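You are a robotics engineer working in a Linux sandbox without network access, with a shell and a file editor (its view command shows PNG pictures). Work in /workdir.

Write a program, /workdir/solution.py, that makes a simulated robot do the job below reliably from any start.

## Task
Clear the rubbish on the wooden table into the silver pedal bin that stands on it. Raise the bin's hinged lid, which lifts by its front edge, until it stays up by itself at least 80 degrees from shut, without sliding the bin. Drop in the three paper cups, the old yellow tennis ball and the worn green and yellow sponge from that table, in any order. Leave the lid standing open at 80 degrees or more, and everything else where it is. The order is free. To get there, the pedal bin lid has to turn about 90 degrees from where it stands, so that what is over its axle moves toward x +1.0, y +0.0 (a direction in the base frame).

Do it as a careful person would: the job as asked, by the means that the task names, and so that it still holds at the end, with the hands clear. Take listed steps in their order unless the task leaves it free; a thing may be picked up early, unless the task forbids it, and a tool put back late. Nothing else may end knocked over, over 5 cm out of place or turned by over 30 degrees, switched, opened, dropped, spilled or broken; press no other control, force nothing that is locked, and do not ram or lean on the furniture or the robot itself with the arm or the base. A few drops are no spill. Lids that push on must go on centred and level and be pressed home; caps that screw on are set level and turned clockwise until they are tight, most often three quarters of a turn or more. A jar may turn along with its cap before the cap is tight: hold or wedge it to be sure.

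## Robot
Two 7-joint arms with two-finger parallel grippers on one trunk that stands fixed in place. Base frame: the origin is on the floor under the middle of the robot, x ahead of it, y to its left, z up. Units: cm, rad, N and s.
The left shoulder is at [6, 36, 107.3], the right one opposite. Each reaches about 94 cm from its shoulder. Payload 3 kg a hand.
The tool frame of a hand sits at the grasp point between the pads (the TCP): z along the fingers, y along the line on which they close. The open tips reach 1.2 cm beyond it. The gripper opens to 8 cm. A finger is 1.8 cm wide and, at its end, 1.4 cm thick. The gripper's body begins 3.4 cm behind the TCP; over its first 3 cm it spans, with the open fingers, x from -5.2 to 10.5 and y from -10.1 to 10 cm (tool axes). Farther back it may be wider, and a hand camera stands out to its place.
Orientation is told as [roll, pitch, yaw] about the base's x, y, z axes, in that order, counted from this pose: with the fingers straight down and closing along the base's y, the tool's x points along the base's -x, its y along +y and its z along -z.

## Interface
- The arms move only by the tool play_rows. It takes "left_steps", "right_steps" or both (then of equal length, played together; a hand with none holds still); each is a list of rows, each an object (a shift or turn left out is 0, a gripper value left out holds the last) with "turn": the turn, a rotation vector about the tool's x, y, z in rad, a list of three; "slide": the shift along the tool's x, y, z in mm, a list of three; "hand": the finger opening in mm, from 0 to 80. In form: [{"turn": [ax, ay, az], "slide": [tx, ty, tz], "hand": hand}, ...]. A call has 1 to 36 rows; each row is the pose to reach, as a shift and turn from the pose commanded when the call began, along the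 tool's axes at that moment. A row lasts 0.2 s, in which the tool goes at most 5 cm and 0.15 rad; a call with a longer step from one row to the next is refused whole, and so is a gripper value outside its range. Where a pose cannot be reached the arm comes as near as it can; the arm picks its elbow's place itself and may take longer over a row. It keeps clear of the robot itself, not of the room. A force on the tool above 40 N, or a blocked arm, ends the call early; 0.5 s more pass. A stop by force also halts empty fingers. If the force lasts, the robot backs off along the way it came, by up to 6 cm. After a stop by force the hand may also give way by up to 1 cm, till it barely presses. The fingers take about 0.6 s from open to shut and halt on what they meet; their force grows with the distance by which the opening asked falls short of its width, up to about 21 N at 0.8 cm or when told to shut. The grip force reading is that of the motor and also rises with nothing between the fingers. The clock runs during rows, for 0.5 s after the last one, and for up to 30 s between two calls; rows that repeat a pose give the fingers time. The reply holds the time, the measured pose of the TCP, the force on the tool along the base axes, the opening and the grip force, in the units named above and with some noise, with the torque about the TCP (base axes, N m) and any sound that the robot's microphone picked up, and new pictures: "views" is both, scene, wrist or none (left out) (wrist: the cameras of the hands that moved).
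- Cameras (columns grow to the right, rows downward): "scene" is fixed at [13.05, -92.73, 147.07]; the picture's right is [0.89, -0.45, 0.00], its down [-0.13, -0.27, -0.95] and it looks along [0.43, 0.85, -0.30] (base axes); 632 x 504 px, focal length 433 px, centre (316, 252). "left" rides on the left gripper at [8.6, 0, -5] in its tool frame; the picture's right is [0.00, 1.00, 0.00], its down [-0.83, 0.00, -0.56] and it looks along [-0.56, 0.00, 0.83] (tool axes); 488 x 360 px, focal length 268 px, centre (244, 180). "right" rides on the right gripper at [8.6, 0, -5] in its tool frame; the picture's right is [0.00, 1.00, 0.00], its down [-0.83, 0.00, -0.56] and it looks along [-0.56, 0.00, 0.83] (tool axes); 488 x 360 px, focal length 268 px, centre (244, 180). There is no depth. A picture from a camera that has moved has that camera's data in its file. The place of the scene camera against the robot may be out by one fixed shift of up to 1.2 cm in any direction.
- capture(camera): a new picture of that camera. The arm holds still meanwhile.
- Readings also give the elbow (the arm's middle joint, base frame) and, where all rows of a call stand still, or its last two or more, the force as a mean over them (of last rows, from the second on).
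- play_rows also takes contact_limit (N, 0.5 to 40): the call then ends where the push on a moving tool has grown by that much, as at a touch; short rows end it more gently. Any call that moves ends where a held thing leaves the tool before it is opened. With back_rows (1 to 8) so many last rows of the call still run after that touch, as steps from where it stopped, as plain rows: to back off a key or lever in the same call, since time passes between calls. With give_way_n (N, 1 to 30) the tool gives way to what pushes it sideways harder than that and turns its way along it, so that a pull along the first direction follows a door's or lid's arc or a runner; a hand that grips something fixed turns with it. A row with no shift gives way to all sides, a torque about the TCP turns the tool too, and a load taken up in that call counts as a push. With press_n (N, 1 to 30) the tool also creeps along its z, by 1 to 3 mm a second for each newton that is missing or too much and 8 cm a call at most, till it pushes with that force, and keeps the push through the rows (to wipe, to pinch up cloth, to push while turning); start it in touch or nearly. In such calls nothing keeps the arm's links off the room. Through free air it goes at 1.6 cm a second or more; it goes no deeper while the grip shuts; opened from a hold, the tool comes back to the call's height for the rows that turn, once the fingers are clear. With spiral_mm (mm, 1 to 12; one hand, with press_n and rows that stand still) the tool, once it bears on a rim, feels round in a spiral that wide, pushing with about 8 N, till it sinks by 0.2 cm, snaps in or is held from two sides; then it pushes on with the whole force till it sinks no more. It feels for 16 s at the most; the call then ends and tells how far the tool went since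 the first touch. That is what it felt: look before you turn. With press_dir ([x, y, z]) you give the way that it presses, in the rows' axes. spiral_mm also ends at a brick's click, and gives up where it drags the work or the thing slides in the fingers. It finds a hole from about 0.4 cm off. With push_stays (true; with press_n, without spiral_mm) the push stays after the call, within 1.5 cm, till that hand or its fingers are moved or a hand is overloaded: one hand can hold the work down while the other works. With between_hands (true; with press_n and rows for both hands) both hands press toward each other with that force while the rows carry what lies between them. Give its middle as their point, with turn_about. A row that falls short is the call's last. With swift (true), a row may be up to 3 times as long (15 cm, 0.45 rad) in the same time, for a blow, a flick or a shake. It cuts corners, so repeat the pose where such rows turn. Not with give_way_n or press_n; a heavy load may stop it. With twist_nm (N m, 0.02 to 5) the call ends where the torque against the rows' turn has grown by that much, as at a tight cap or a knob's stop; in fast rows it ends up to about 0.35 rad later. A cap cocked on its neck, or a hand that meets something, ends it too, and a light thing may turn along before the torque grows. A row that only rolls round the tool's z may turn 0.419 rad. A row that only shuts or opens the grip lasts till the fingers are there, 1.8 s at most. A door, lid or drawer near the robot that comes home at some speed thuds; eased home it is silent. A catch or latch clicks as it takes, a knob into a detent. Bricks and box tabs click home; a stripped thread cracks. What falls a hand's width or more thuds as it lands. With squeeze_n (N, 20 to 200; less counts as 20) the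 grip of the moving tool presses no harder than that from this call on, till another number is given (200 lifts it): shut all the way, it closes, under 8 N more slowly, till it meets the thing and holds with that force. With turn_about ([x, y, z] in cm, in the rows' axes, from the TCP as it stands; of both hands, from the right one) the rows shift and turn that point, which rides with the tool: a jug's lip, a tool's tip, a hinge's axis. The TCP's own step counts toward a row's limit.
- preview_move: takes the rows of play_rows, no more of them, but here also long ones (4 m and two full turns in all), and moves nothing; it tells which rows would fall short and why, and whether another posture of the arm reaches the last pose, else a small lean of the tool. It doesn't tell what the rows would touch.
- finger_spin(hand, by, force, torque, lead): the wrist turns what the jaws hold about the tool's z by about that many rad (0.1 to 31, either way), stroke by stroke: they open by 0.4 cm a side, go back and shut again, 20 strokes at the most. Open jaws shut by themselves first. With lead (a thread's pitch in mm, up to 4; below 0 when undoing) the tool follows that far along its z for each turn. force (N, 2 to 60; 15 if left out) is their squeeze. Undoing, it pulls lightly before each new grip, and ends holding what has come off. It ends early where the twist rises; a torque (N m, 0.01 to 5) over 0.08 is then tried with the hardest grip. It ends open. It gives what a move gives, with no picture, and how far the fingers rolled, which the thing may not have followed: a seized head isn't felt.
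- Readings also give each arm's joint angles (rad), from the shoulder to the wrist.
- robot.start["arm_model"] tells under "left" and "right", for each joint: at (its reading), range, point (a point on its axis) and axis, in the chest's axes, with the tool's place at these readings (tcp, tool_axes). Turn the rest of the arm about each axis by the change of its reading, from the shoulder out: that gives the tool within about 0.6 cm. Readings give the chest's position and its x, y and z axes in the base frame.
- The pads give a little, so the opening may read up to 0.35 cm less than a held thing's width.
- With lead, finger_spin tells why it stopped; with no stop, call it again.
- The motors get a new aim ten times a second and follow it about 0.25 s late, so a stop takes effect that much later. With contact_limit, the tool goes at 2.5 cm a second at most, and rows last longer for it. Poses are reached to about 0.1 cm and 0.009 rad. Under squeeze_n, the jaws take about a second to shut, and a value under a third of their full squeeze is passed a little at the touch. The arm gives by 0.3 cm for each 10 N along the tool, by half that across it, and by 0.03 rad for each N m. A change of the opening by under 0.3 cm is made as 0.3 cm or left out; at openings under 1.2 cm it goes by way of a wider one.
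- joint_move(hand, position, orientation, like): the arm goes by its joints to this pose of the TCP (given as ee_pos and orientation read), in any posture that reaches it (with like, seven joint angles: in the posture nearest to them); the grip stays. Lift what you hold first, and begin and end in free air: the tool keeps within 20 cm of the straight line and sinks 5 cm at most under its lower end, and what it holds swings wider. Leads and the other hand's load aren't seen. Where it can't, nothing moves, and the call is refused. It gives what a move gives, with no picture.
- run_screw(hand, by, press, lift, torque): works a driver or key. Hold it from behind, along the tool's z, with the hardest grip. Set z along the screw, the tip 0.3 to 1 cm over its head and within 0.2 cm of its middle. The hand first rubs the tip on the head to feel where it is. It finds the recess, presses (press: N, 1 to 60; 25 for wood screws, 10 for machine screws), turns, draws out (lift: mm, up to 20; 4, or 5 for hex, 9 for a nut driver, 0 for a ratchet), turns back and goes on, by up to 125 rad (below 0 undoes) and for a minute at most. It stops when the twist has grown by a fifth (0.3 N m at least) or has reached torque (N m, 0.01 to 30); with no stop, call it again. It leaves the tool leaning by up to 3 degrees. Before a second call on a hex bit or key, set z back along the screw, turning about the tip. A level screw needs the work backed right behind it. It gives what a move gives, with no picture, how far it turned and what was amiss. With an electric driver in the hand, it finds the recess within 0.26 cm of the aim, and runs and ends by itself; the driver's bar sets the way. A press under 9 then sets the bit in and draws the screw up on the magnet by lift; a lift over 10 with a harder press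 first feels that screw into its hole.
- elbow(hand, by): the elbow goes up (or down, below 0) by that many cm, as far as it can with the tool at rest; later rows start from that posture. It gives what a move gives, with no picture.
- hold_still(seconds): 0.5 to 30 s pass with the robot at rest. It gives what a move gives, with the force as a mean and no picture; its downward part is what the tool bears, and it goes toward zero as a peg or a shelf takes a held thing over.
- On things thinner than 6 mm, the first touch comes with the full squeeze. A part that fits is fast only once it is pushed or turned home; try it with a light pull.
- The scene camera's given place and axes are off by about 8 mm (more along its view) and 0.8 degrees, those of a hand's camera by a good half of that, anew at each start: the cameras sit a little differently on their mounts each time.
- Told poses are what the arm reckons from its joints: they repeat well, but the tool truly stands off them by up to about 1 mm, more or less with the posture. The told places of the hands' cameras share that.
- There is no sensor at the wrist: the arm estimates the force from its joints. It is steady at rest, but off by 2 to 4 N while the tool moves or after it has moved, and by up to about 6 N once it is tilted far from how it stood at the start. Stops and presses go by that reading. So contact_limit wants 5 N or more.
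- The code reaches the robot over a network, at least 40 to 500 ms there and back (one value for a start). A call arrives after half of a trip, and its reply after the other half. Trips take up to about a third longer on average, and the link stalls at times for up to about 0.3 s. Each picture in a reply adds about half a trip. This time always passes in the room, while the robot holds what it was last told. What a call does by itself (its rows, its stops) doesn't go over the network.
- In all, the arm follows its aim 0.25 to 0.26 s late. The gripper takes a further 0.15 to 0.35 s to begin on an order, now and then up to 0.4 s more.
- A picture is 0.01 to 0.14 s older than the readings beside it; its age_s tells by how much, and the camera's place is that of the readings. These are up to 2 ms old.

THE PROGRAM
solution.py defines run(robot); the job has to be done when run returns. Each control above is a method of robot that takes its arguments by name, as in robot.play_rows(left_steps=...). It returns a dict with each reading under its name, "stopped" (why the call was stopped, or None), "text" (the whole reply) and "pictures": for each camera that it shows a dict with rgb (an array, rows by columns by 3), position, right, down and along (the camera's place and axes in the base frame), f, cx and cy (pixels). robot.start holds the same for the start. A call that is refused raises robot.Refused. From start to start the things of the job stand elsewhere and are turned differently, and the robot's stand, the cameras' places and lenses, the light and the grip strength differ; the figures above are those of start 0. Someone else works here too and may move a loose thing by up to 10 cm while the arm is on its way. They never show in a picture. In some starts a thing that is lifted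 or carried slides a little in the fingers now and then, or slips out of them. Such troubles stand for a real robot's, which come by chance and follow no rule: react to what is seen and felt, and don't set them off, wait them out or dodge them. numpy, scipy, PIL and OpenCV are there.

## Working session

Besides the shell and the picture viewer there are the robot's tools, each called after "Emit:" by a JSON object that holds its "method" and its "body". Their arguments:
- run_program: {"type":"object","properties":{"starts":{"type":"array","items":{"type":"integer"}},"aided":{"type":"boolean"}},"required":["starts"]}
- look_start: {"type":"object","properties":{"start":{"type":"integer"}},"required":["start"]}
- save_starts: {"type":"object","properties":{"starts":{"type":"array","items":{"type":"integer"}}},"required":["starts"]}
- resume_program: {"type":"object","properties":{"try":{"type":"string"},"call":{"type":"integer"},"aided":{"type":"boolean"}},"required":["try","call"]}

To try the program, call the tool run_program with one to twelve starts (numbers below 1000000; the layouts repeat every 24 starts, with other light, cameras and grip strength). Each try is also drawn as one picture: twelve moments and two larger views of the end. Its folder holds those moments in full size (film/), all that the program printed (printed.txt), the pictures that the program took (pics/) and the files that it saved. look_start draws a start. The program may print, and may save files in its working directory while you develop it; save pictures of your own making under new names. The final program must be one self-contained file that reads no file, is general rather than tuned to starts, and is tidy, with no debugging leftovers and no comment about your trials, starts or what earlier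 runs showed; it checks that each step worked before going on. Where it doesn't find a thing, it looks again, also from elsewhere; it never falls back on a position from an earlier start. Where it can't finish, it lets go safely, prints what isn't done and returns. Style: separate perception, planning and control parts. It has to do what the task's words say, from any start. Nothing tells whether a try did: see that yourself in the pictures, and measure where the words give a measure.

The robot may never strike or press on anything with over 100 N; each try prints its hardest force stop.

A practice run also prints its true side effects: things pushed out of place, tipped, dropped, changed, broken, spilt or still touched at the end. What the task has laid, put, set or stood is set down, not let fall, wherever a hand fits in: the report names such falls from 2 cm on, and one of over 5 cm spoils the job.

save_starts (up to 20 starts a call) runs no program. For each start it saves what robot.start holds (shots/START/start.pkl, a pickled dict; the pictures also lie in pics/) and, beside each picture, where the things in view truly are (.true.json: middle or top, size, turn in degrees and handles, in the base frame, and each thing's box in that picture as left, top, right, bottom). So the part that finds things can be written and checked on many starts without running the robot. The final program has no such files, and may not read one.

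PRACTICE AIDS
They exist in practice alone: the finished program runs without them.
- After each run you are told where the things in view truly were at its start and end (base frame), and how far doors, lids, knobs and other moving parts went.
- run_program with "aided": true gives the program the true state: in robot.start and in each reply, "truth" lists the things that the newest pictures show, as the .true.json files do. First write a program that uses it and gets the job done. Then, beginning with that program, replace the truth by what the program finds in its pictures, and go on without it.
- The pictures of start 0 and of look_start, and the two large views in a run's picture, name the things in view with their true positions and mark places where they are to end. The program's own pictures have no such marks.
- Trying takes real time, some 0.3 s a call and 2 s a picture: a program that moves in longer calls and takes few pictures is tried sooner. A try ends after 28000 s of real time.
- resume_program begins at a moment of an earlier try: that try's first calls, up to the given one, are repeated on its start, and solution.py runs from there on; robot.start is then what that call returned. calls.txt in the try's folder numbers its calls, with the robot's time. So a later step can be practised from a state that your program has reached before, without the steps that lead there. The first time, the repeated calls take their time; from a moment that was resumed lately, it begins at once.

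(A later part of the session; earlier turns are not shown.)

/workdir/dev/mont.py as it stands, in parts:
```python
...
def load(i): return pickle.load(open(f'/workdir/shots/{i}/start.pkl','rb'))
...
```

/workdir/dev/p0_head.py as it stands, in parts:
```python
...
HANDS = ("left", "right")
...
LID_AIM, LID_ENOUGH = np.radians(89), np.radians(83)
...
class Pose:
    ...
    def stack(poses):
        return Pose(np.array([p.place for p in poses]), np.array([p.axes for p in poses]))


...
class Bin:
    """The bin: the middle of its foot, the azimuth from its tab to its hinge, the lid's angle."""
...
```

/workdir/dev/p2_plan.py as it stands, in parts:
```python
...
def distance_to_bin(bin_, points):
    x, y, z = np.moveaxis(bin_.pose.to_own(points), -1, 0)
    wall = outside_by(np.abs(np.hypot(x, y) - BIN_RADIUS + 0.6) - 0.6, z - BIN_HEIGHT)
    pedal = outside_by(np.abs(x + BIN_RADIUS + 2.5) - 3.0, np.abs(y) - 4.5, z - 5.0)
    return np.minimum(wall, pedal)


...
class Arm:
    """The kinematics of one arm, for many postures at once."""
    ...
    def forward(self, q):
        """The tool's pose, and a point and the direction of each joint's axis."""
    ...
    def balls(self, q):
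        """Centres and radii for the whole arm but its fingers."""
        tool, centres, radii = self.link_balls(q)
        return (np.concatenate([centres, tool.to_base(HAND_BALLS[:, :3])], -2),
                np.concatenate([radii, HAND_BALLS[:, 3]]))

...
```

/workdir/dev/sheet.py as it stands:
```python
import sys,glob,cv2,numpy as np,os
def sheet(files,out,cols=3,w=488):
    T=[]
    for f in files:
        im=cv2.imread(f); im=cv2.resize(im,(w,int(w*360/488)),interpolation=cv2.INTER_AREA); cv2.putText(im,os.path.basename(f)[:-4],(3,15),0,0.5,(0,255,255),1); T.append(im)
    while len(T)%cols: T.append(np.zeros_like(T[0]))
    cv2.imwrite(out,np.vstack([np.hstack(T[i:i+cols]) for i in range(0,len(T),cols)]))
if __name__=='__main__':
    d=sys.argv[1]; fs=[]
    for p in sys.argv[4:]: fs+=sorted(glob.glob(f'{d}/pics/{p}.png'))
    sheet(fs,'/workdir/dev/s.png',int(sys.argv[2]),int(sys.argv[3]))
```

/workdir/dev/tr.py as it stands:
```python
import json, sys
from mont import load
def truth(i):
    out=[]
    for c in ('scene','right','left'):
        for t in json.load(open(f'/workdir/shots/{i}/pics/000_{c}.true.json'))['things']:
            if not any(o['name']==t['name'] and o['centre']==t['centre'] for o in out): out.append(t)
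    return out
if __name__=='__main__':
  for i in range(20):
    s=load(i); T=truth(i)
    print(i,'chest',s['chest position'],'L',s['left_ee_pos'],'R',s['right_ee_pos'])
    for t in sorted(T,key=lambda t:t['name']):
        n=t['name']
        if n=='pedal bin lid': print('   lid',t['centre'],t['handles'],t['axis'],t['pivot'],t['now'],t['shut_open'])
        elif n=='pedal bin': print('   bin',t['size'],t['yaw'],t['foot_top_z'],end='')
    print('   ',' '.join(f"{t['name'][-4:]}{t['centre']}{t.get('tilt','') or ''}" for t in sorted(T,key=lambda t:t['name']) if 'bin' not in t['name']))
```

Emit:
{"method": "run_program", "body": {"starts": [0,1], "aided": true}}

```text
start 0: the program ran to its end; ended at 228 s after 138 calls; force stops 0; side effects: none; picture: runs/007_start0/film.png
truly, at the start (base frame, cm): pedal bin lid middle [74.9, -10.0, 112.3], turned to -0.0 degrees (shut 0.0, open 94.0); paper cup middle [65.1, -37.1, 81.6], turned -116.0 degrees; pedal bin middle [75.0, -10.0, 93.2], turned -90.0 degrees; paper cup middle [60.1, 23.6, 81.6], turned 112.0 degrees; paper cup middle [79.7, -35.8, 81.6], turned -142.0 degrees; tennis ball middle [78.4, 22.4, 79.3], turned 37.0 degrees; sponge middle [47.1, 26.5, 77.6]
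truly, at the end (base frame, cm): pedal bin lid middle [88.7, -10.1, 123.5], turned to 89.9 degrees (shut 0.0, open 94.0); pedal bin middle [74.8, -10.1, 93.2], turned -90.0 degrees
truly, parts that move: pedal bin lid turns from 0 (shut) to 94 (open) degrees: -0 at the start, -0 to 89.9 on the way, 89.9 at the end; pedal turns from 0 (shut) to 6 (open) degrees: -0 at the start, -0 to -0 on the way, -0 at the end; table box left latch turns from 0 (shut) to 150 (open) degrees: 148 at the start, 148 to 148 on the way, 148 at the end; table box carry handle turns from 0 (shut) to 92 (open) degrees: -0 at the start, -0 to -0 on the way, -0 at the end
ost err 0.01
    drop True True 0.46 [-0.3 -3.8 36.9] [array([-0.6, -1.1, 45.3])] post err 0.01
   [63 play_rows t=112.1] None ['heard: thud']
cup [ 65.1 -37.1  81.6] right cost 0.5 t 119.3
    True True True [0.64, 0.35, 0.35] 20.7 post err 0.29
    drop True True 0.35 [-4.8 -3.8 34.9] [array([-2., -1., 45.])] post err 0.01
   [86 play_rows t=146.3] None ['heard: thud']
ball [78.4 22.4 79.3] left cost 2.0 t 154.0
    True True True [4.85, 4.73, 4.65] 19.6 post err 0.01
    drop True True 4.65 [-1.7  0.1 39.6] [array([-1.6,  0. , 42.2])] post err 0.03
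   tilted cup {'name': 'paper cup', 'centre': [69.0, -8.8, 89.7], 'size': [9.0, 8.8, 11.2], 'yaw': -27.0, 'tilt': 21, 'foot_top_z': [82.5, 97.0]}
   tilted cup {'name': 'paper cup', 'centre': [69.0, -8.8, 89.7], 'size': [9.0, 8.8, 11.2], 'yaw': -27.0, 'tilt': 21, 'foot_top_z': [82.5, 97.0]}
   tilted cup {'name': 'paper cup', 'centre': [69.0, -8.8, 89.7], 'size': [9.0, 8.8, 11.2], 'yaw': -27.0, 'tilt': 21, 'foot_top_z': [82.5, 97.0]}
cup [ 79.7 -35.8  81.6] right cost 0.6 t 192.3
   tilted cup {'name': 'paper cup', 'centre': [69.0, -8.8, 89.7], 'size': [9.0, 8.8, 11.2], 'yaw': -27.0, 'tilt': 21, 'foot_top_z': [82.5, 97.0]}
   tilted cup {'name': 'paper cup', 'centre': [69.0, -8.8, 89.7], 'size': [9.0, 8.8, 11.2], 'yaw': -27.0, 'tilt': 21, 'foot_top_z': [82.5, 97.0]}
   tilted cup {'name': 'paper cup', 'centre': [69.0, -8.8, 89.7], 'size': [9.0, 8.8, 11.2], 'yaw': -27.0, 'tilt': 21, 'foot_top_z': [82.5, 97.0]}
   tilted cup {'name': 'paper cup', 'centre': [69.0, -8.8, 89.7], 'size': [9.0, 8.8, 11.2], 'yaw': -27.0, 'tilt': 21, 'foot_top_z': [82.5, 97.0]}
   tilted cup {'name': 'paper cup', 'centre': [69.0, -8.8, 89.7], 'size': [9.0, 8.8, 11.2], 'yaw': -27.0, 'tilt': 21, 'foot_top_z': [82.5, 97.0]}
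    True True True [0.63, 0.35, 0.35] 21.2 post err 0.15
   tilted cup {'name': 'paper cup', 'centre': [69.0, -8.8, 89.7], 'size': [9.0, 8.8, 11.2], 'yaw': -27.0, 'tilt': 21, 'foot_top_z': [82.5, 97.0]}
    drop True True 0.35 [-6.2 -1.8 34.9] [array([-2.5, -0.2, 45. ])] post err 0.02
   tilted cup {'name': 'paper cup', 'centre': [78.7, -9.9, 92.6], 'size': [9.0, 8.8, 11.2], 'yaw': 111.0, 'tilt': 58, 'foot_top_z': [84.4, 100.8]}
   tilted cup {'name': 'paper cup', 'centre': [78.7, -9.9, 92.6], 'size': [9.0, 8.8, 11.2], 'yaw': 111.0, 'tilt': 58, 'foot_top_z': [84.4, 100.8]}
   tilted cup {'name': 'paper cup', 'centre': [78.7, -9.9, 92.6], 'size': [9.0, 8.8, 11.2], 'yaw': 111.0, 'tilt': 58, 'foot_top_z': [84.4, 100.8]}

start 1: the program ran to its end; ended at 285 s after 144 calls; force stops 0; side effects: none; picture: runs/007_start1/film.png
truly, at the start (base frame, cm): pedal bin lid middle [64.9, 10.0, 112.3], turned to -0.0 degrees (shut 0.0, open 94.0); paper cup middle [70.5, -18.7, 81.6], turned 103.0 degrees; pedal bin middle [65.0, 10.0, 93.2], turned -90.0 degrees; paper cup middle [72.9, 37.2, 81.6], turned 85.0 degrees; paper cup middle [83.8, -1.3, 81.6], turned 83.0 degrees; tennis ball middle [84.6, 35.8, 79.3], turned 122.0 degrees; sponge middle [36.2, 23.2, 77.6]
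truly, at the end (base frame, cm): pedal bin lid middle [78.8, 9.9, 123.5], turned to 89.3 degrees (shut 0.0, open 94.0); pedal bin middle [65.0, 10.0, 93.2], turned -90.0 degrees
truly, parts that move: pedal bin lid turns from 0 (shut) to 94 (open) degrees: -0 at the start, -0 to 89.3 on the way, 89.3 at the end; pedal turns from 0 (shut) to 6 (open) degrees: -0 at the start, -0 to -0 on the way, -0 at the end; table box left latch turns from 0 (shut) to 150 (open) degrees: 148 at the start, 148 to 148 on the way, 148 at the end; table box carry handle turns from 0 (shut) to 92 (open) degrees: -0 at the start, -0 to -0 on the way, -0 at the end
30, 'foot_top_z': [84.5, 99.0]}
   tilted cup {'name': 'paper cup', 'centre': [62.2, 6.1, 84.9], 'size': [9.0, 8.8, 11.2], 'yaw': 130.0, 'tilt': 90, 'foot_top_z': [79.3, 90.4]}
   tilted cup {'name': 'paper cup', 'centre': [60.8, 12.7, 91.8], 'size': [9.0, 8.8, 11.2], 'yaw': 118.0, 'tilt': 30, 'foot_top_z': [84.5, 99.0]}
   tilted cup {'name': 'paper cup', 'centre': [62.2, 6.1, 84.9], 'size': [9.0, 8.8, 11.2], 'yaw': 130.0, 'tilt': 90, 'foot_top_z': [79.3, 90.4]}
   tilted cup {'name': 'paper cup', 'centre': [60.8, 12.7, 91.8], 'size': [9.0, 8.8, 11.2], 'yaw': 118.0, 'tilt': 30, 'foot_top_z': [84.5, 99.0]}
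   tilted cup {'name': 'paper cup', 'centre': [62.2, 6.1, 84.9], 'size': [9.0, 8.8, 11.2], 'yaw': 130.0, 'tilt': 90, 'foot_top_z': [79.3, 90.4]}
   tilted cup {'name': 'paper cup', 'centre': [60.8, 12.7, 91.8], 'size': [9.0, 8.8, 11.2], 'yaw': 118.0, 'tilt': 30, 'foot_top_z': [84.5, 99.0]}
   tilted cup {'name': 'paper cup', 'centre': [62.2, 6.1, 84.9], 'size': [9.0, 8.8, 11.2], 'yaw': 130.0, 'tilt': 90, 'foot_top_z': [79.3, 90.4]}
   tilted cup {'name': 'paper cup', 'centre': [60.8, 12.7, 91.8], 'size': [9.0, 8.8, 11.2], 'yaw': 118.0, 'tilt': 30, 'foot_top_z': [84.5, 99.0]}
    True True True [4.62, 4.59, 4.59] 22.2 post err 0.01
   tilted cup {'name': 'paper cup', 'centre': [62.2, 6.1, 84.9], 'size': [9.0, 8.8, 11.2], 'yaw': 130.0, 'tilt': 90, 'foot_top_z': [79.3, 90.4]}
   tilted cup {'name': 'paper cup', 'centre': [60.8, 12.7, 91.8], 'size': [9.0, 8.8, 11.2], 'yaw': 118.0, 'tilt': 30, 'foot_top_z': [84.5, 99.0]}
    drop True True 4.55 [-1.5  0.  34.8] [array([-2.6, -0.1, 42.1])] post err 0.00
   tilted cup {'name': 'paper cup', 'centre': [63.3, 5.9, 84.6], 'size': [9.0, 8.8, 11.2], 'yaw': -41.0, 'tilt': 88, 'foot_top_z': [79.1, 90.2]}
   tilted cup {'name': 'paper cup', 'centre': [61.9, 13.2, 90.7], 'size': [9.0, 8.8, 11.2], 'yaw': 112.0, 'tilt': 48, 'foot_top_z': [83.4, 98.0]}
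   tilted cup {'name': 'paper cup', 'centre': [63.4, 6.2, 84.6], 'size': [9.0, 8.8, 11.2], 'yaw': -56.0, 'tilt': 91, 'foot_top_z': [78.9, 90.3]}
   tilted cup {'name': 'paper cup', 'centre': [61.8, 13.1, 90.9], 'size': [9.0, 8.8, 11.2], 'yaw': 108.0, 'tilt': 48, 'foot_top_z': [83.4, 98.4]}
   tilted cup {'name': 'paper cup', 'centre': [63.4, 6.2, 84.6], 'size': [9.0, 8.8, 11.2], 'yaw': -56.0, 'tilt': 91, 'foot_top_z': [78.9, 90.3]}
   tilted cup {'name': 'paper cup', 'centre': [61.8, 13.1, 90.9], 'size': [9.0, 8.8, 11.2], 'yaw': 108.0, 'tilt': 48, 'foot_top_z': [83.4, 98.4]}
```

```bash
cd /workdir; for s in 0 1; do grep -v tilted runs/007_start$s/printed.txt; done; python3 - <<'E'
import pickle,cv2,numpy as np
L=pickle.load(open('runs/007_start0/log.pkl','rb'))
T=[]
sel=[l for l in L if l['tag'] in('overtab','beforetab','lidlook')]+[l for l in L if l['tag']=='survey'][2:4]
rest=[l for l in L if l['tag'] in('look','at','lifted','over','released')]
sel+=rest[:10]+rest[15:19]
for l in sel:
    im=cv2.resize(l['pic']['rgb'],(366,270),interpolation=cv2.INTER_AREA); cv2.putText(im,l['tag']+' '+l['cam'],(3,15),0,0.5,(255,255,0),1); T.append(im)
while len(T)%4: T.append(T[0]*0)
cv2.imwrite('dev/s.png',np.vstack([np.hstack(T[i:i+4]) for i in range(0,len(T),4)])[...,::-1])
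E
```

```text
lid right [True, True, True, True, True] post err 0.13582472652773853
sponge [47.1 26.5 77.6] right cost 0.8 t 45.6
    True True True [2.25, 2.25, 2.25] 19.9 post err 0.07
    drop True True 2.25 [-3.   0.3 34.8] [array([-1.5,  0. , 43.4])] post err 0.03
   [40 play_rows t=75.8] None ['heard: thud']
cup [60.1 23.6 81.6] right cost 0.9 t 82.6
    True True True [0.66, 0.46, 0.46] 20.4 post err 0.01
    drop True True 0.46 [-0.3 -3.8 36.9] [array([-0.6, -1.1, 45.3])] post err 0.01
   [63 play_rows t=112.1] None ['heard: thud']
cup [ 65.1 -37.1  81.6] right cost 0.5 t 119.3
    True True True [0.64, 0.35, 0.35] 20.7 post err 0.29
    drop True True 0.35 [-4.8 -3.8 34.9] [array([-2., -1., 45.])] post err 0.01
   [86 play_rows t=146.3] None ['heard: thud']
ball [78.4 22.4 79.3] left cost 2.0 t 154.0
    True True True [4.85, 4.73, 4.65] 19.6 post err 0.01
    drop True True 4.65 [-1.7  0.1 39.6] [array([-1.6,  0. , 42.2])] post err 0.03
cup [ 79.7 -35.8  81.6] right cost 0.6 t 192.3
    True True True [0.63, 0.35, 0.35] 21.2 post err 0.15
    drop True True 0.35 [-6.2 -1.8 34.9] [array([-2.5, -0.2, 45. ])] post err 0.02
lid right [True, True, True, True, True] post err 0.1341447530798271
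sponge [36.2 23.2 77.6] right cost 0.9 t 51.1
    True True True [2.11, 2.08, 2.08] 23.2 post err 0.05
    drop True True 2.08 [-1.6 -0.  35.1] [array([-1.5,  0.1, 44.1])] post err 0.04
   [38 play_rows t=85.9] None ['heard: thud']
   [41 play_rows t=93.8] None ['right hand out of reach, approached as far as the arm can: row 21 (row 21: joint 2, 7 at its end (1 is at the shoulder); short by 0.9 cm and 0.052 rad)']
cup [ 70.5 -18.7  81.6] right cost 1.0 t 99.7
    True True True [0.59, 0.33, 0.33] 25.3 post err 0.03
    drop True True 0.26 [-0.7  1.8 39.6] [] post err 0.02
   [60 play_rows t=130.7] None ['heard: thud']
cup [72.9 37.2 81.6] left cost 0.1 t 137.9
   [71 play_rows t=150.5] None ['the left forearm leant on something, up to 21 N']
   MOVED at near [-9.   2.8  0. ]
   [73 play_rows t=154.4] None ['the left forearm leant on something, up to 22 N']
cup [63.9 40.  81.6] left cost 0.3 t 159.9
    True True True [0.73, 0.46, 0.46] 24.7 post err 0.29
    drop True True 0.46 [-4.5  3.8 35.1] [array([-2.3,  1.2, 45.1])] post err 0.01
cup [83.8 -1.3 81.6] right cost 3.1 t 200.0
    True True True [0.46, 0.43, 0.43] 25.3 post err 0.12
    drop True True 0.43 [-6.1  2.3 36.9] [] post err 0.05
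ball [84.6 35.8 79.3] left cost 0.6 t 246.2
    True True True [4.62, 4.59, 4.59] 22.2 post err 0.01
    drop True True 4.55 [-1.5  0.  34.8] [array([-2.6, -0.1, 42.1])] post err 0.00
```

View /workdir/dev/s.png

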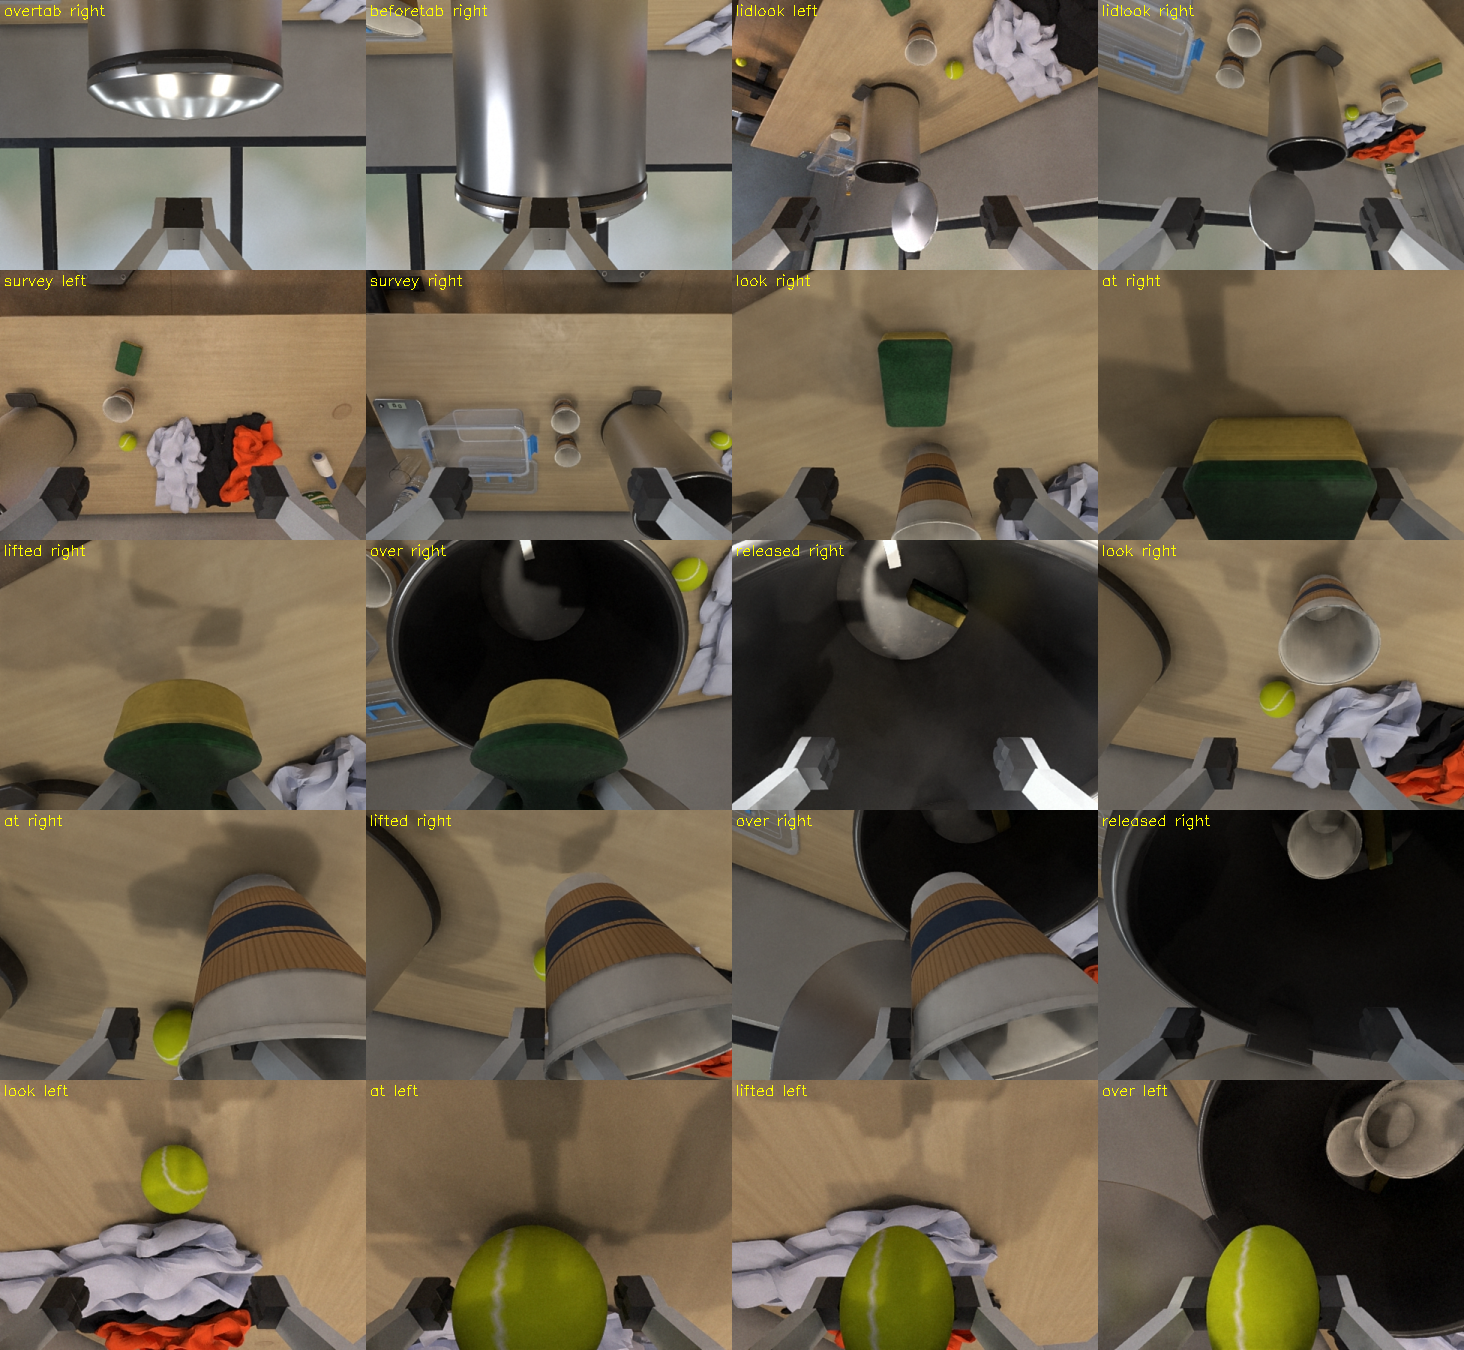

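```bash
cd /workdir; python3 - <<'E'
import pickle,numpy as np
L=pickle.load(open('runs/007_start0/log.pkl','rb'))
prev=None
for l in L:
    b=[(t['centre'],t['tilt']) for t in l['truth'] if t['name']=='pedal bin']
    if b and b!=prev: print(l['n'],l['tag'],b); prev=b
L=pickle.load(open('runs/007_start1/log.pkl','rb'))
for l in L:
    if 60<l['n']<80: print(l['n'],l['tag'],l['cam'],l['pos'],l['ori'])
E
sed -n 64,76p runs/007_start1/calls.txt; ls runs/007_start1/film
cd dev; cat > e7.py <<'E'
def run(robot):
    print(robot.start['text']); robot.capture(camera='scene'); robot.capture(camera='right'); robot.capture(camera='left')
E
cp e7.py ../solution.py
```

```text
0  [([75.0, -10.0, 93.2], 0)]
133 released [([74.8, -10.1, 93.2], 0)]
61 released right [64.3, 11.77, 115.5] [0.558, -0.004, -0.412]
64 survey left [39.04, 42.0, 134.3] [0.0, 0.119, 0.002]
65 survey right [39.07, -42.0, 134.44] [0.002, 0.118, 0.003]
68 staging left [63.95, 37.02, 124.5] [-0.089, -0.002, -1.044]
70 look left [70.08, 35.74, 98.69] [-0.085, 0.004, -1.044]
72 near left [69.67, 35.37, 92.25] [-0.082, -0.009, -1.046]
76 survey left [39.01, 41.97, 134.33] [-0.002, 0.119, 0.0]
77 survey right [39.1, -42.0, 134.42] [0.002, 0.119, 0.002]
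64 138.3 s capture
65 138.8 s capture
66 141.9 s joint_move
67 145.3 s play_rows
68 145.7 s capture
69 148.5 s play_rows
70 148.9 s capture
71 150.5 s play_rows
72 151.0 s capture
73 154.4 s play_rows
74 157.9 s play_rows
75 159.9 s joint_move
76 160.2 s capture
00_0s.png
01_22s.png
02_44s.png
03_66s.png
04_84s.png
05_106s.png
06_120s.png
07_142s.png
08_170s.png
09_204s.png
10_244s.png
11_285s.png
```

Emit:
{"method": "resume_program", "body": {"try": "007_start1", "call": 71}}

```text
start 1: the program ran to its end; ended at 152 s after 3 calls; force stops 0; side effects: bin is still touched; picture: runs/008_start1/film.png
truly, at the start (base frame, cm): pedal bin lid middle [64.9, 10.0, 112.3], turned to -0.0 degrees (shut 0.0, open 94.0); paper cup middle [70.5, -18.7, 81.6], turned 103.0 degrees; pedal bin middle [65.0, 10.0, 93.2], turned -90.0 degrees; paper cup middle [72.9, 37.2, 81.6], turned 85.0 degrees; paper cup middle [83.8, -1.3, 81.6], turned 83.0 degrees; tennis ball middle [84.6, 35.8, 79.3], turned 122.0 degrees; sponge middle [36.2, 23.2, 77.6]
truly, at the end (base frame, cm): pedal bin lid middle [78.8, 9.9, 123.5], turned to 89.2 degrees (shut 0.0, open 94.0); pedal bin middle [65.0, 10.0, 93.2], turned -90.0 degrees; paper cup middle [63.9, 40.0, 81.6], turned 84.0 degrees; paper cup middle [83.8, -1.3, 81.6], turned 83.0 degrees; tennis ball middle [84.6, 35.8, 79.3], turned 122.0 degrees; tee shirt middle [83.6, 61.0, 78.2], its own corners (two of the hem, then the upper outer ends) [[109.1, 49.5, 76.3], [109.1, 65.8, 76.9], [74.6, 70.5, 79.5], [73.5, 50.3, 80.6]], the middle of its top edge [61.6, 61.4, 76.8], 34% lying open; pedal middle [50.0, 10.0, 79.9], turned to -0.0 degrees (shut 0.0, open 6.0)
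truly, parts that move: pedal bin lid turns from 0 (shut) to 94 (open) degrees: -0 at the start, -0 to 89.2 on the way, 89.2 at the end; pedal turns from 0 (shut) to 6 (open) degrees: -0 at the start, -0 to -0 on the way, -0 at the end; table box left latch turns from 0 (shut) to 150 (open) degrees: 148 at the start, 148 to 148 on the way, 148 at the end; table box carry handle turns from 0 (shut) to 92 (open) degrees: -0 at the start, -0 to -0 on the way, -0 at the end
time_s: 150.5
left_ee_pos: [69.69, 35.36, 92.26]
left_orientation: [-0.082, -0.009, -1.045]
left_contact_force: [-0.8, 1.4, 0.4]
left_wrist_torque: [-0.14, 0.01, -0.13]
left_width: 4.49
left_finger_force: 0.1
left_joint angles: [0.611, 0.59, -0.702, 1.778, 0.492, 1.023, -1.349]
left_elbow: [27.69, 27.29, 130.11]
right_ee_pos: [39.01, -41.97, 134.46]
right_orientation: [0.002, 0.119, 0.002]
right_contact_force: [-0.8, -1.1, 0.1]
right_wrist_torque: [0.11, 0.05, 0.0]
right_width: 7.99
right_finger_force: 0.0
right_joint angles: [0.04, -0.511, -0.133, 1.836, -0.077, 1.93, -0.096]
right_elbow: [-2.29, -37.41, 138.9]
left joints allow a turn about the tool's z of: [2.443, -3.665]
the left forearm leant on something, up to 21 N
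chest position: [-0.08, 0.0, 107.3]
chest axes: [[1.0, 0.0001, 0.0008], [-0.0001, 1.0, 0.0], [-0.0008, 0.0, 1.0]]
```

```bash
cd /workdir; python3 dev/sheet.py runs/008_start1 3 560 '*[1-9]_scene' '*[1-9]_right' '*[1-9]_left'; ls runs/008_start1/pics; cd dev; python3 - <<'E'
exec(open('tp.py').read().split("if __name__")[0])
s=load(1); a=Arm('left',s); q=np.array([0.611, 0.59, -0.702, 1.778, 0.492, 1.023, -1.349])
c,r=a.balls(q); b=Bin(np.array([65,10,76.]),0,LID_AIM)
np.set_printoptions(precision=1,suppress=True)
print(np.c_[c,r,distance_to_bin(b,c)-r][:10]); print(a.forward(q)[2][5], a.forward(q)[0].place)
E
```

```text
094_scene.json
094_scene.png
095_right.json
095_right.png
096_left.json
096_left.png
[[ 13.2  30.9 120.4   6.5  38. ]
 [ 20.4  25.9 133.6   6.5  35.3]
 [ 27.8  23.5 128.6   6.8  25.8]
 [ 27.7  31.  131.5   6.8  30. ]
 [ 38.7  26.6 131.7   6.3  21.9]
 [ 44.1  28.2 127.6   6.   16.9]
 [ 48.1  34.6 123.4   5.   16.6]
 [ 53.4  39.2 118.6   4.5  16.1]
 [ 60.6  40.8 113.3   5.8  13. ]
 [ 62.5  34.6 113.5   5.8   6.8]]
[-0.3  1.  -0. ] [69.8 35.2 92.2]
```

View /workdir/dev/s.png

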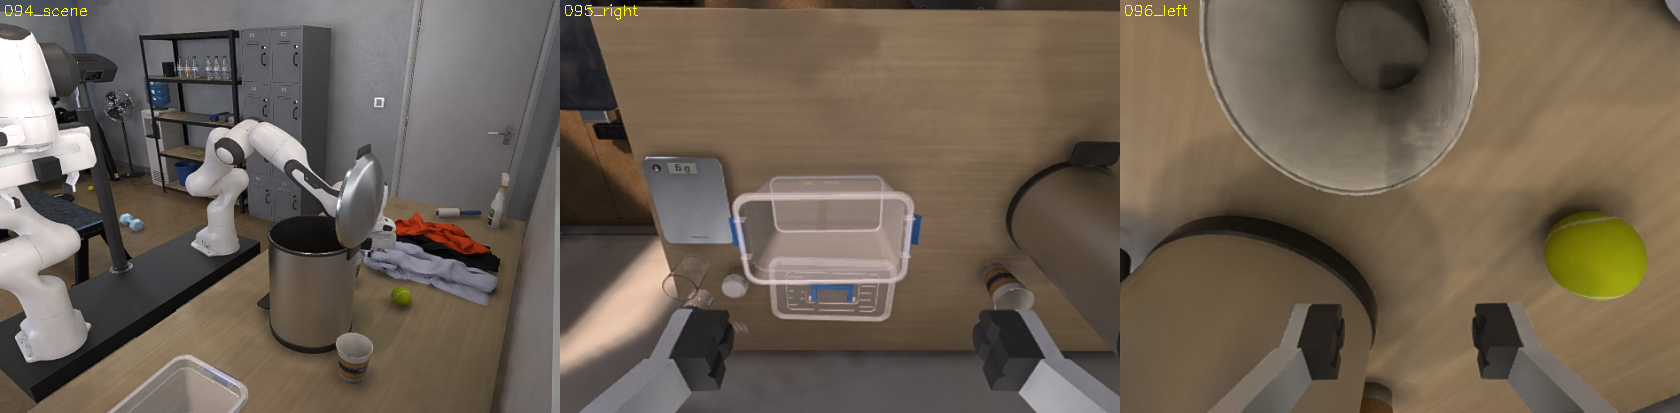

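```bash
cd /workdir/dev; cat > ov2.py <<'E'
exec(open('tp.py').read().split("if __name__")[0])
import json,pickle
def proj(pic,P):
    d=np.asarray(P)-pic['position']; z=d@np.array(pic['along'])
    return np.stack([pic['cx']+pic['f']*(d@np.array(pic['right']))/z,pic['cy']+pic['f']*(d@np.array(pic['down']))/z],-1),z
def draw(pic,im,c,r,S):
    uv,z=proj(pic,c)
    for u,zz,rr in zip(uv,z,r):
        if rr>4: cv2.circle(im,tuple((u*S).astype(int)),int(S*pic['f']*rr/zz),(255,0,0),1)
T=[]
s=load(1)
pic=json.load(open('../runs/008_start1/pics/094_scene.json')); im=cv2.imread('../runs/008_start1/pics/094_scene.png')[...,::-1]
im=cv2.resize(im,None,fx=2,fy=2); draw(pic,im,*Arm('left',s).balls(np.array([0.611, 0.59, -0.702, 1.778, 0.492, 1.023, -1.349])),2); T.append(im[200:700,380:1000])
s=load(14); pic=s['pictures']['scene']; im=cv2.resize(pic['rgb'],None,fx=2,fy=2)
for h in HANDS: draw(pic,im,*Arm(h,s).balls(np.array(s[h+'_joint angles'])),2)
T.append(im[50:550,600:1220])
s=load(18); pic=s['pictures']['scene']; im=cv2.resize(pic['rgb'],None,fx=2,fy=2)
for h in HANDS: draw(pic,im,*Arm(h,s).balls(np.array(s[h+'_joint angles'])),2)
T.append(im[50:550,50:670])
am,cp,ca,out=pickle.load(open('../runs/006_start1/log.pkl','rb')); s=load(1)
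ql,qr,_,pr,ps=out[1]; im=cv2.resize(pr['rgb'],None,fx=2,fy=2); draw(pr,im,*Arm('left',s).balls(np.array(ql)),2); T.append(im[::-1,::-1][:500,:620])
cv2.imwrite('s.png',np.vstack([np.hstack(T[:2]),np.hstack(T[2:])])[...,::-1])
E
python3 ov2.py
```

```text
(no output)
```

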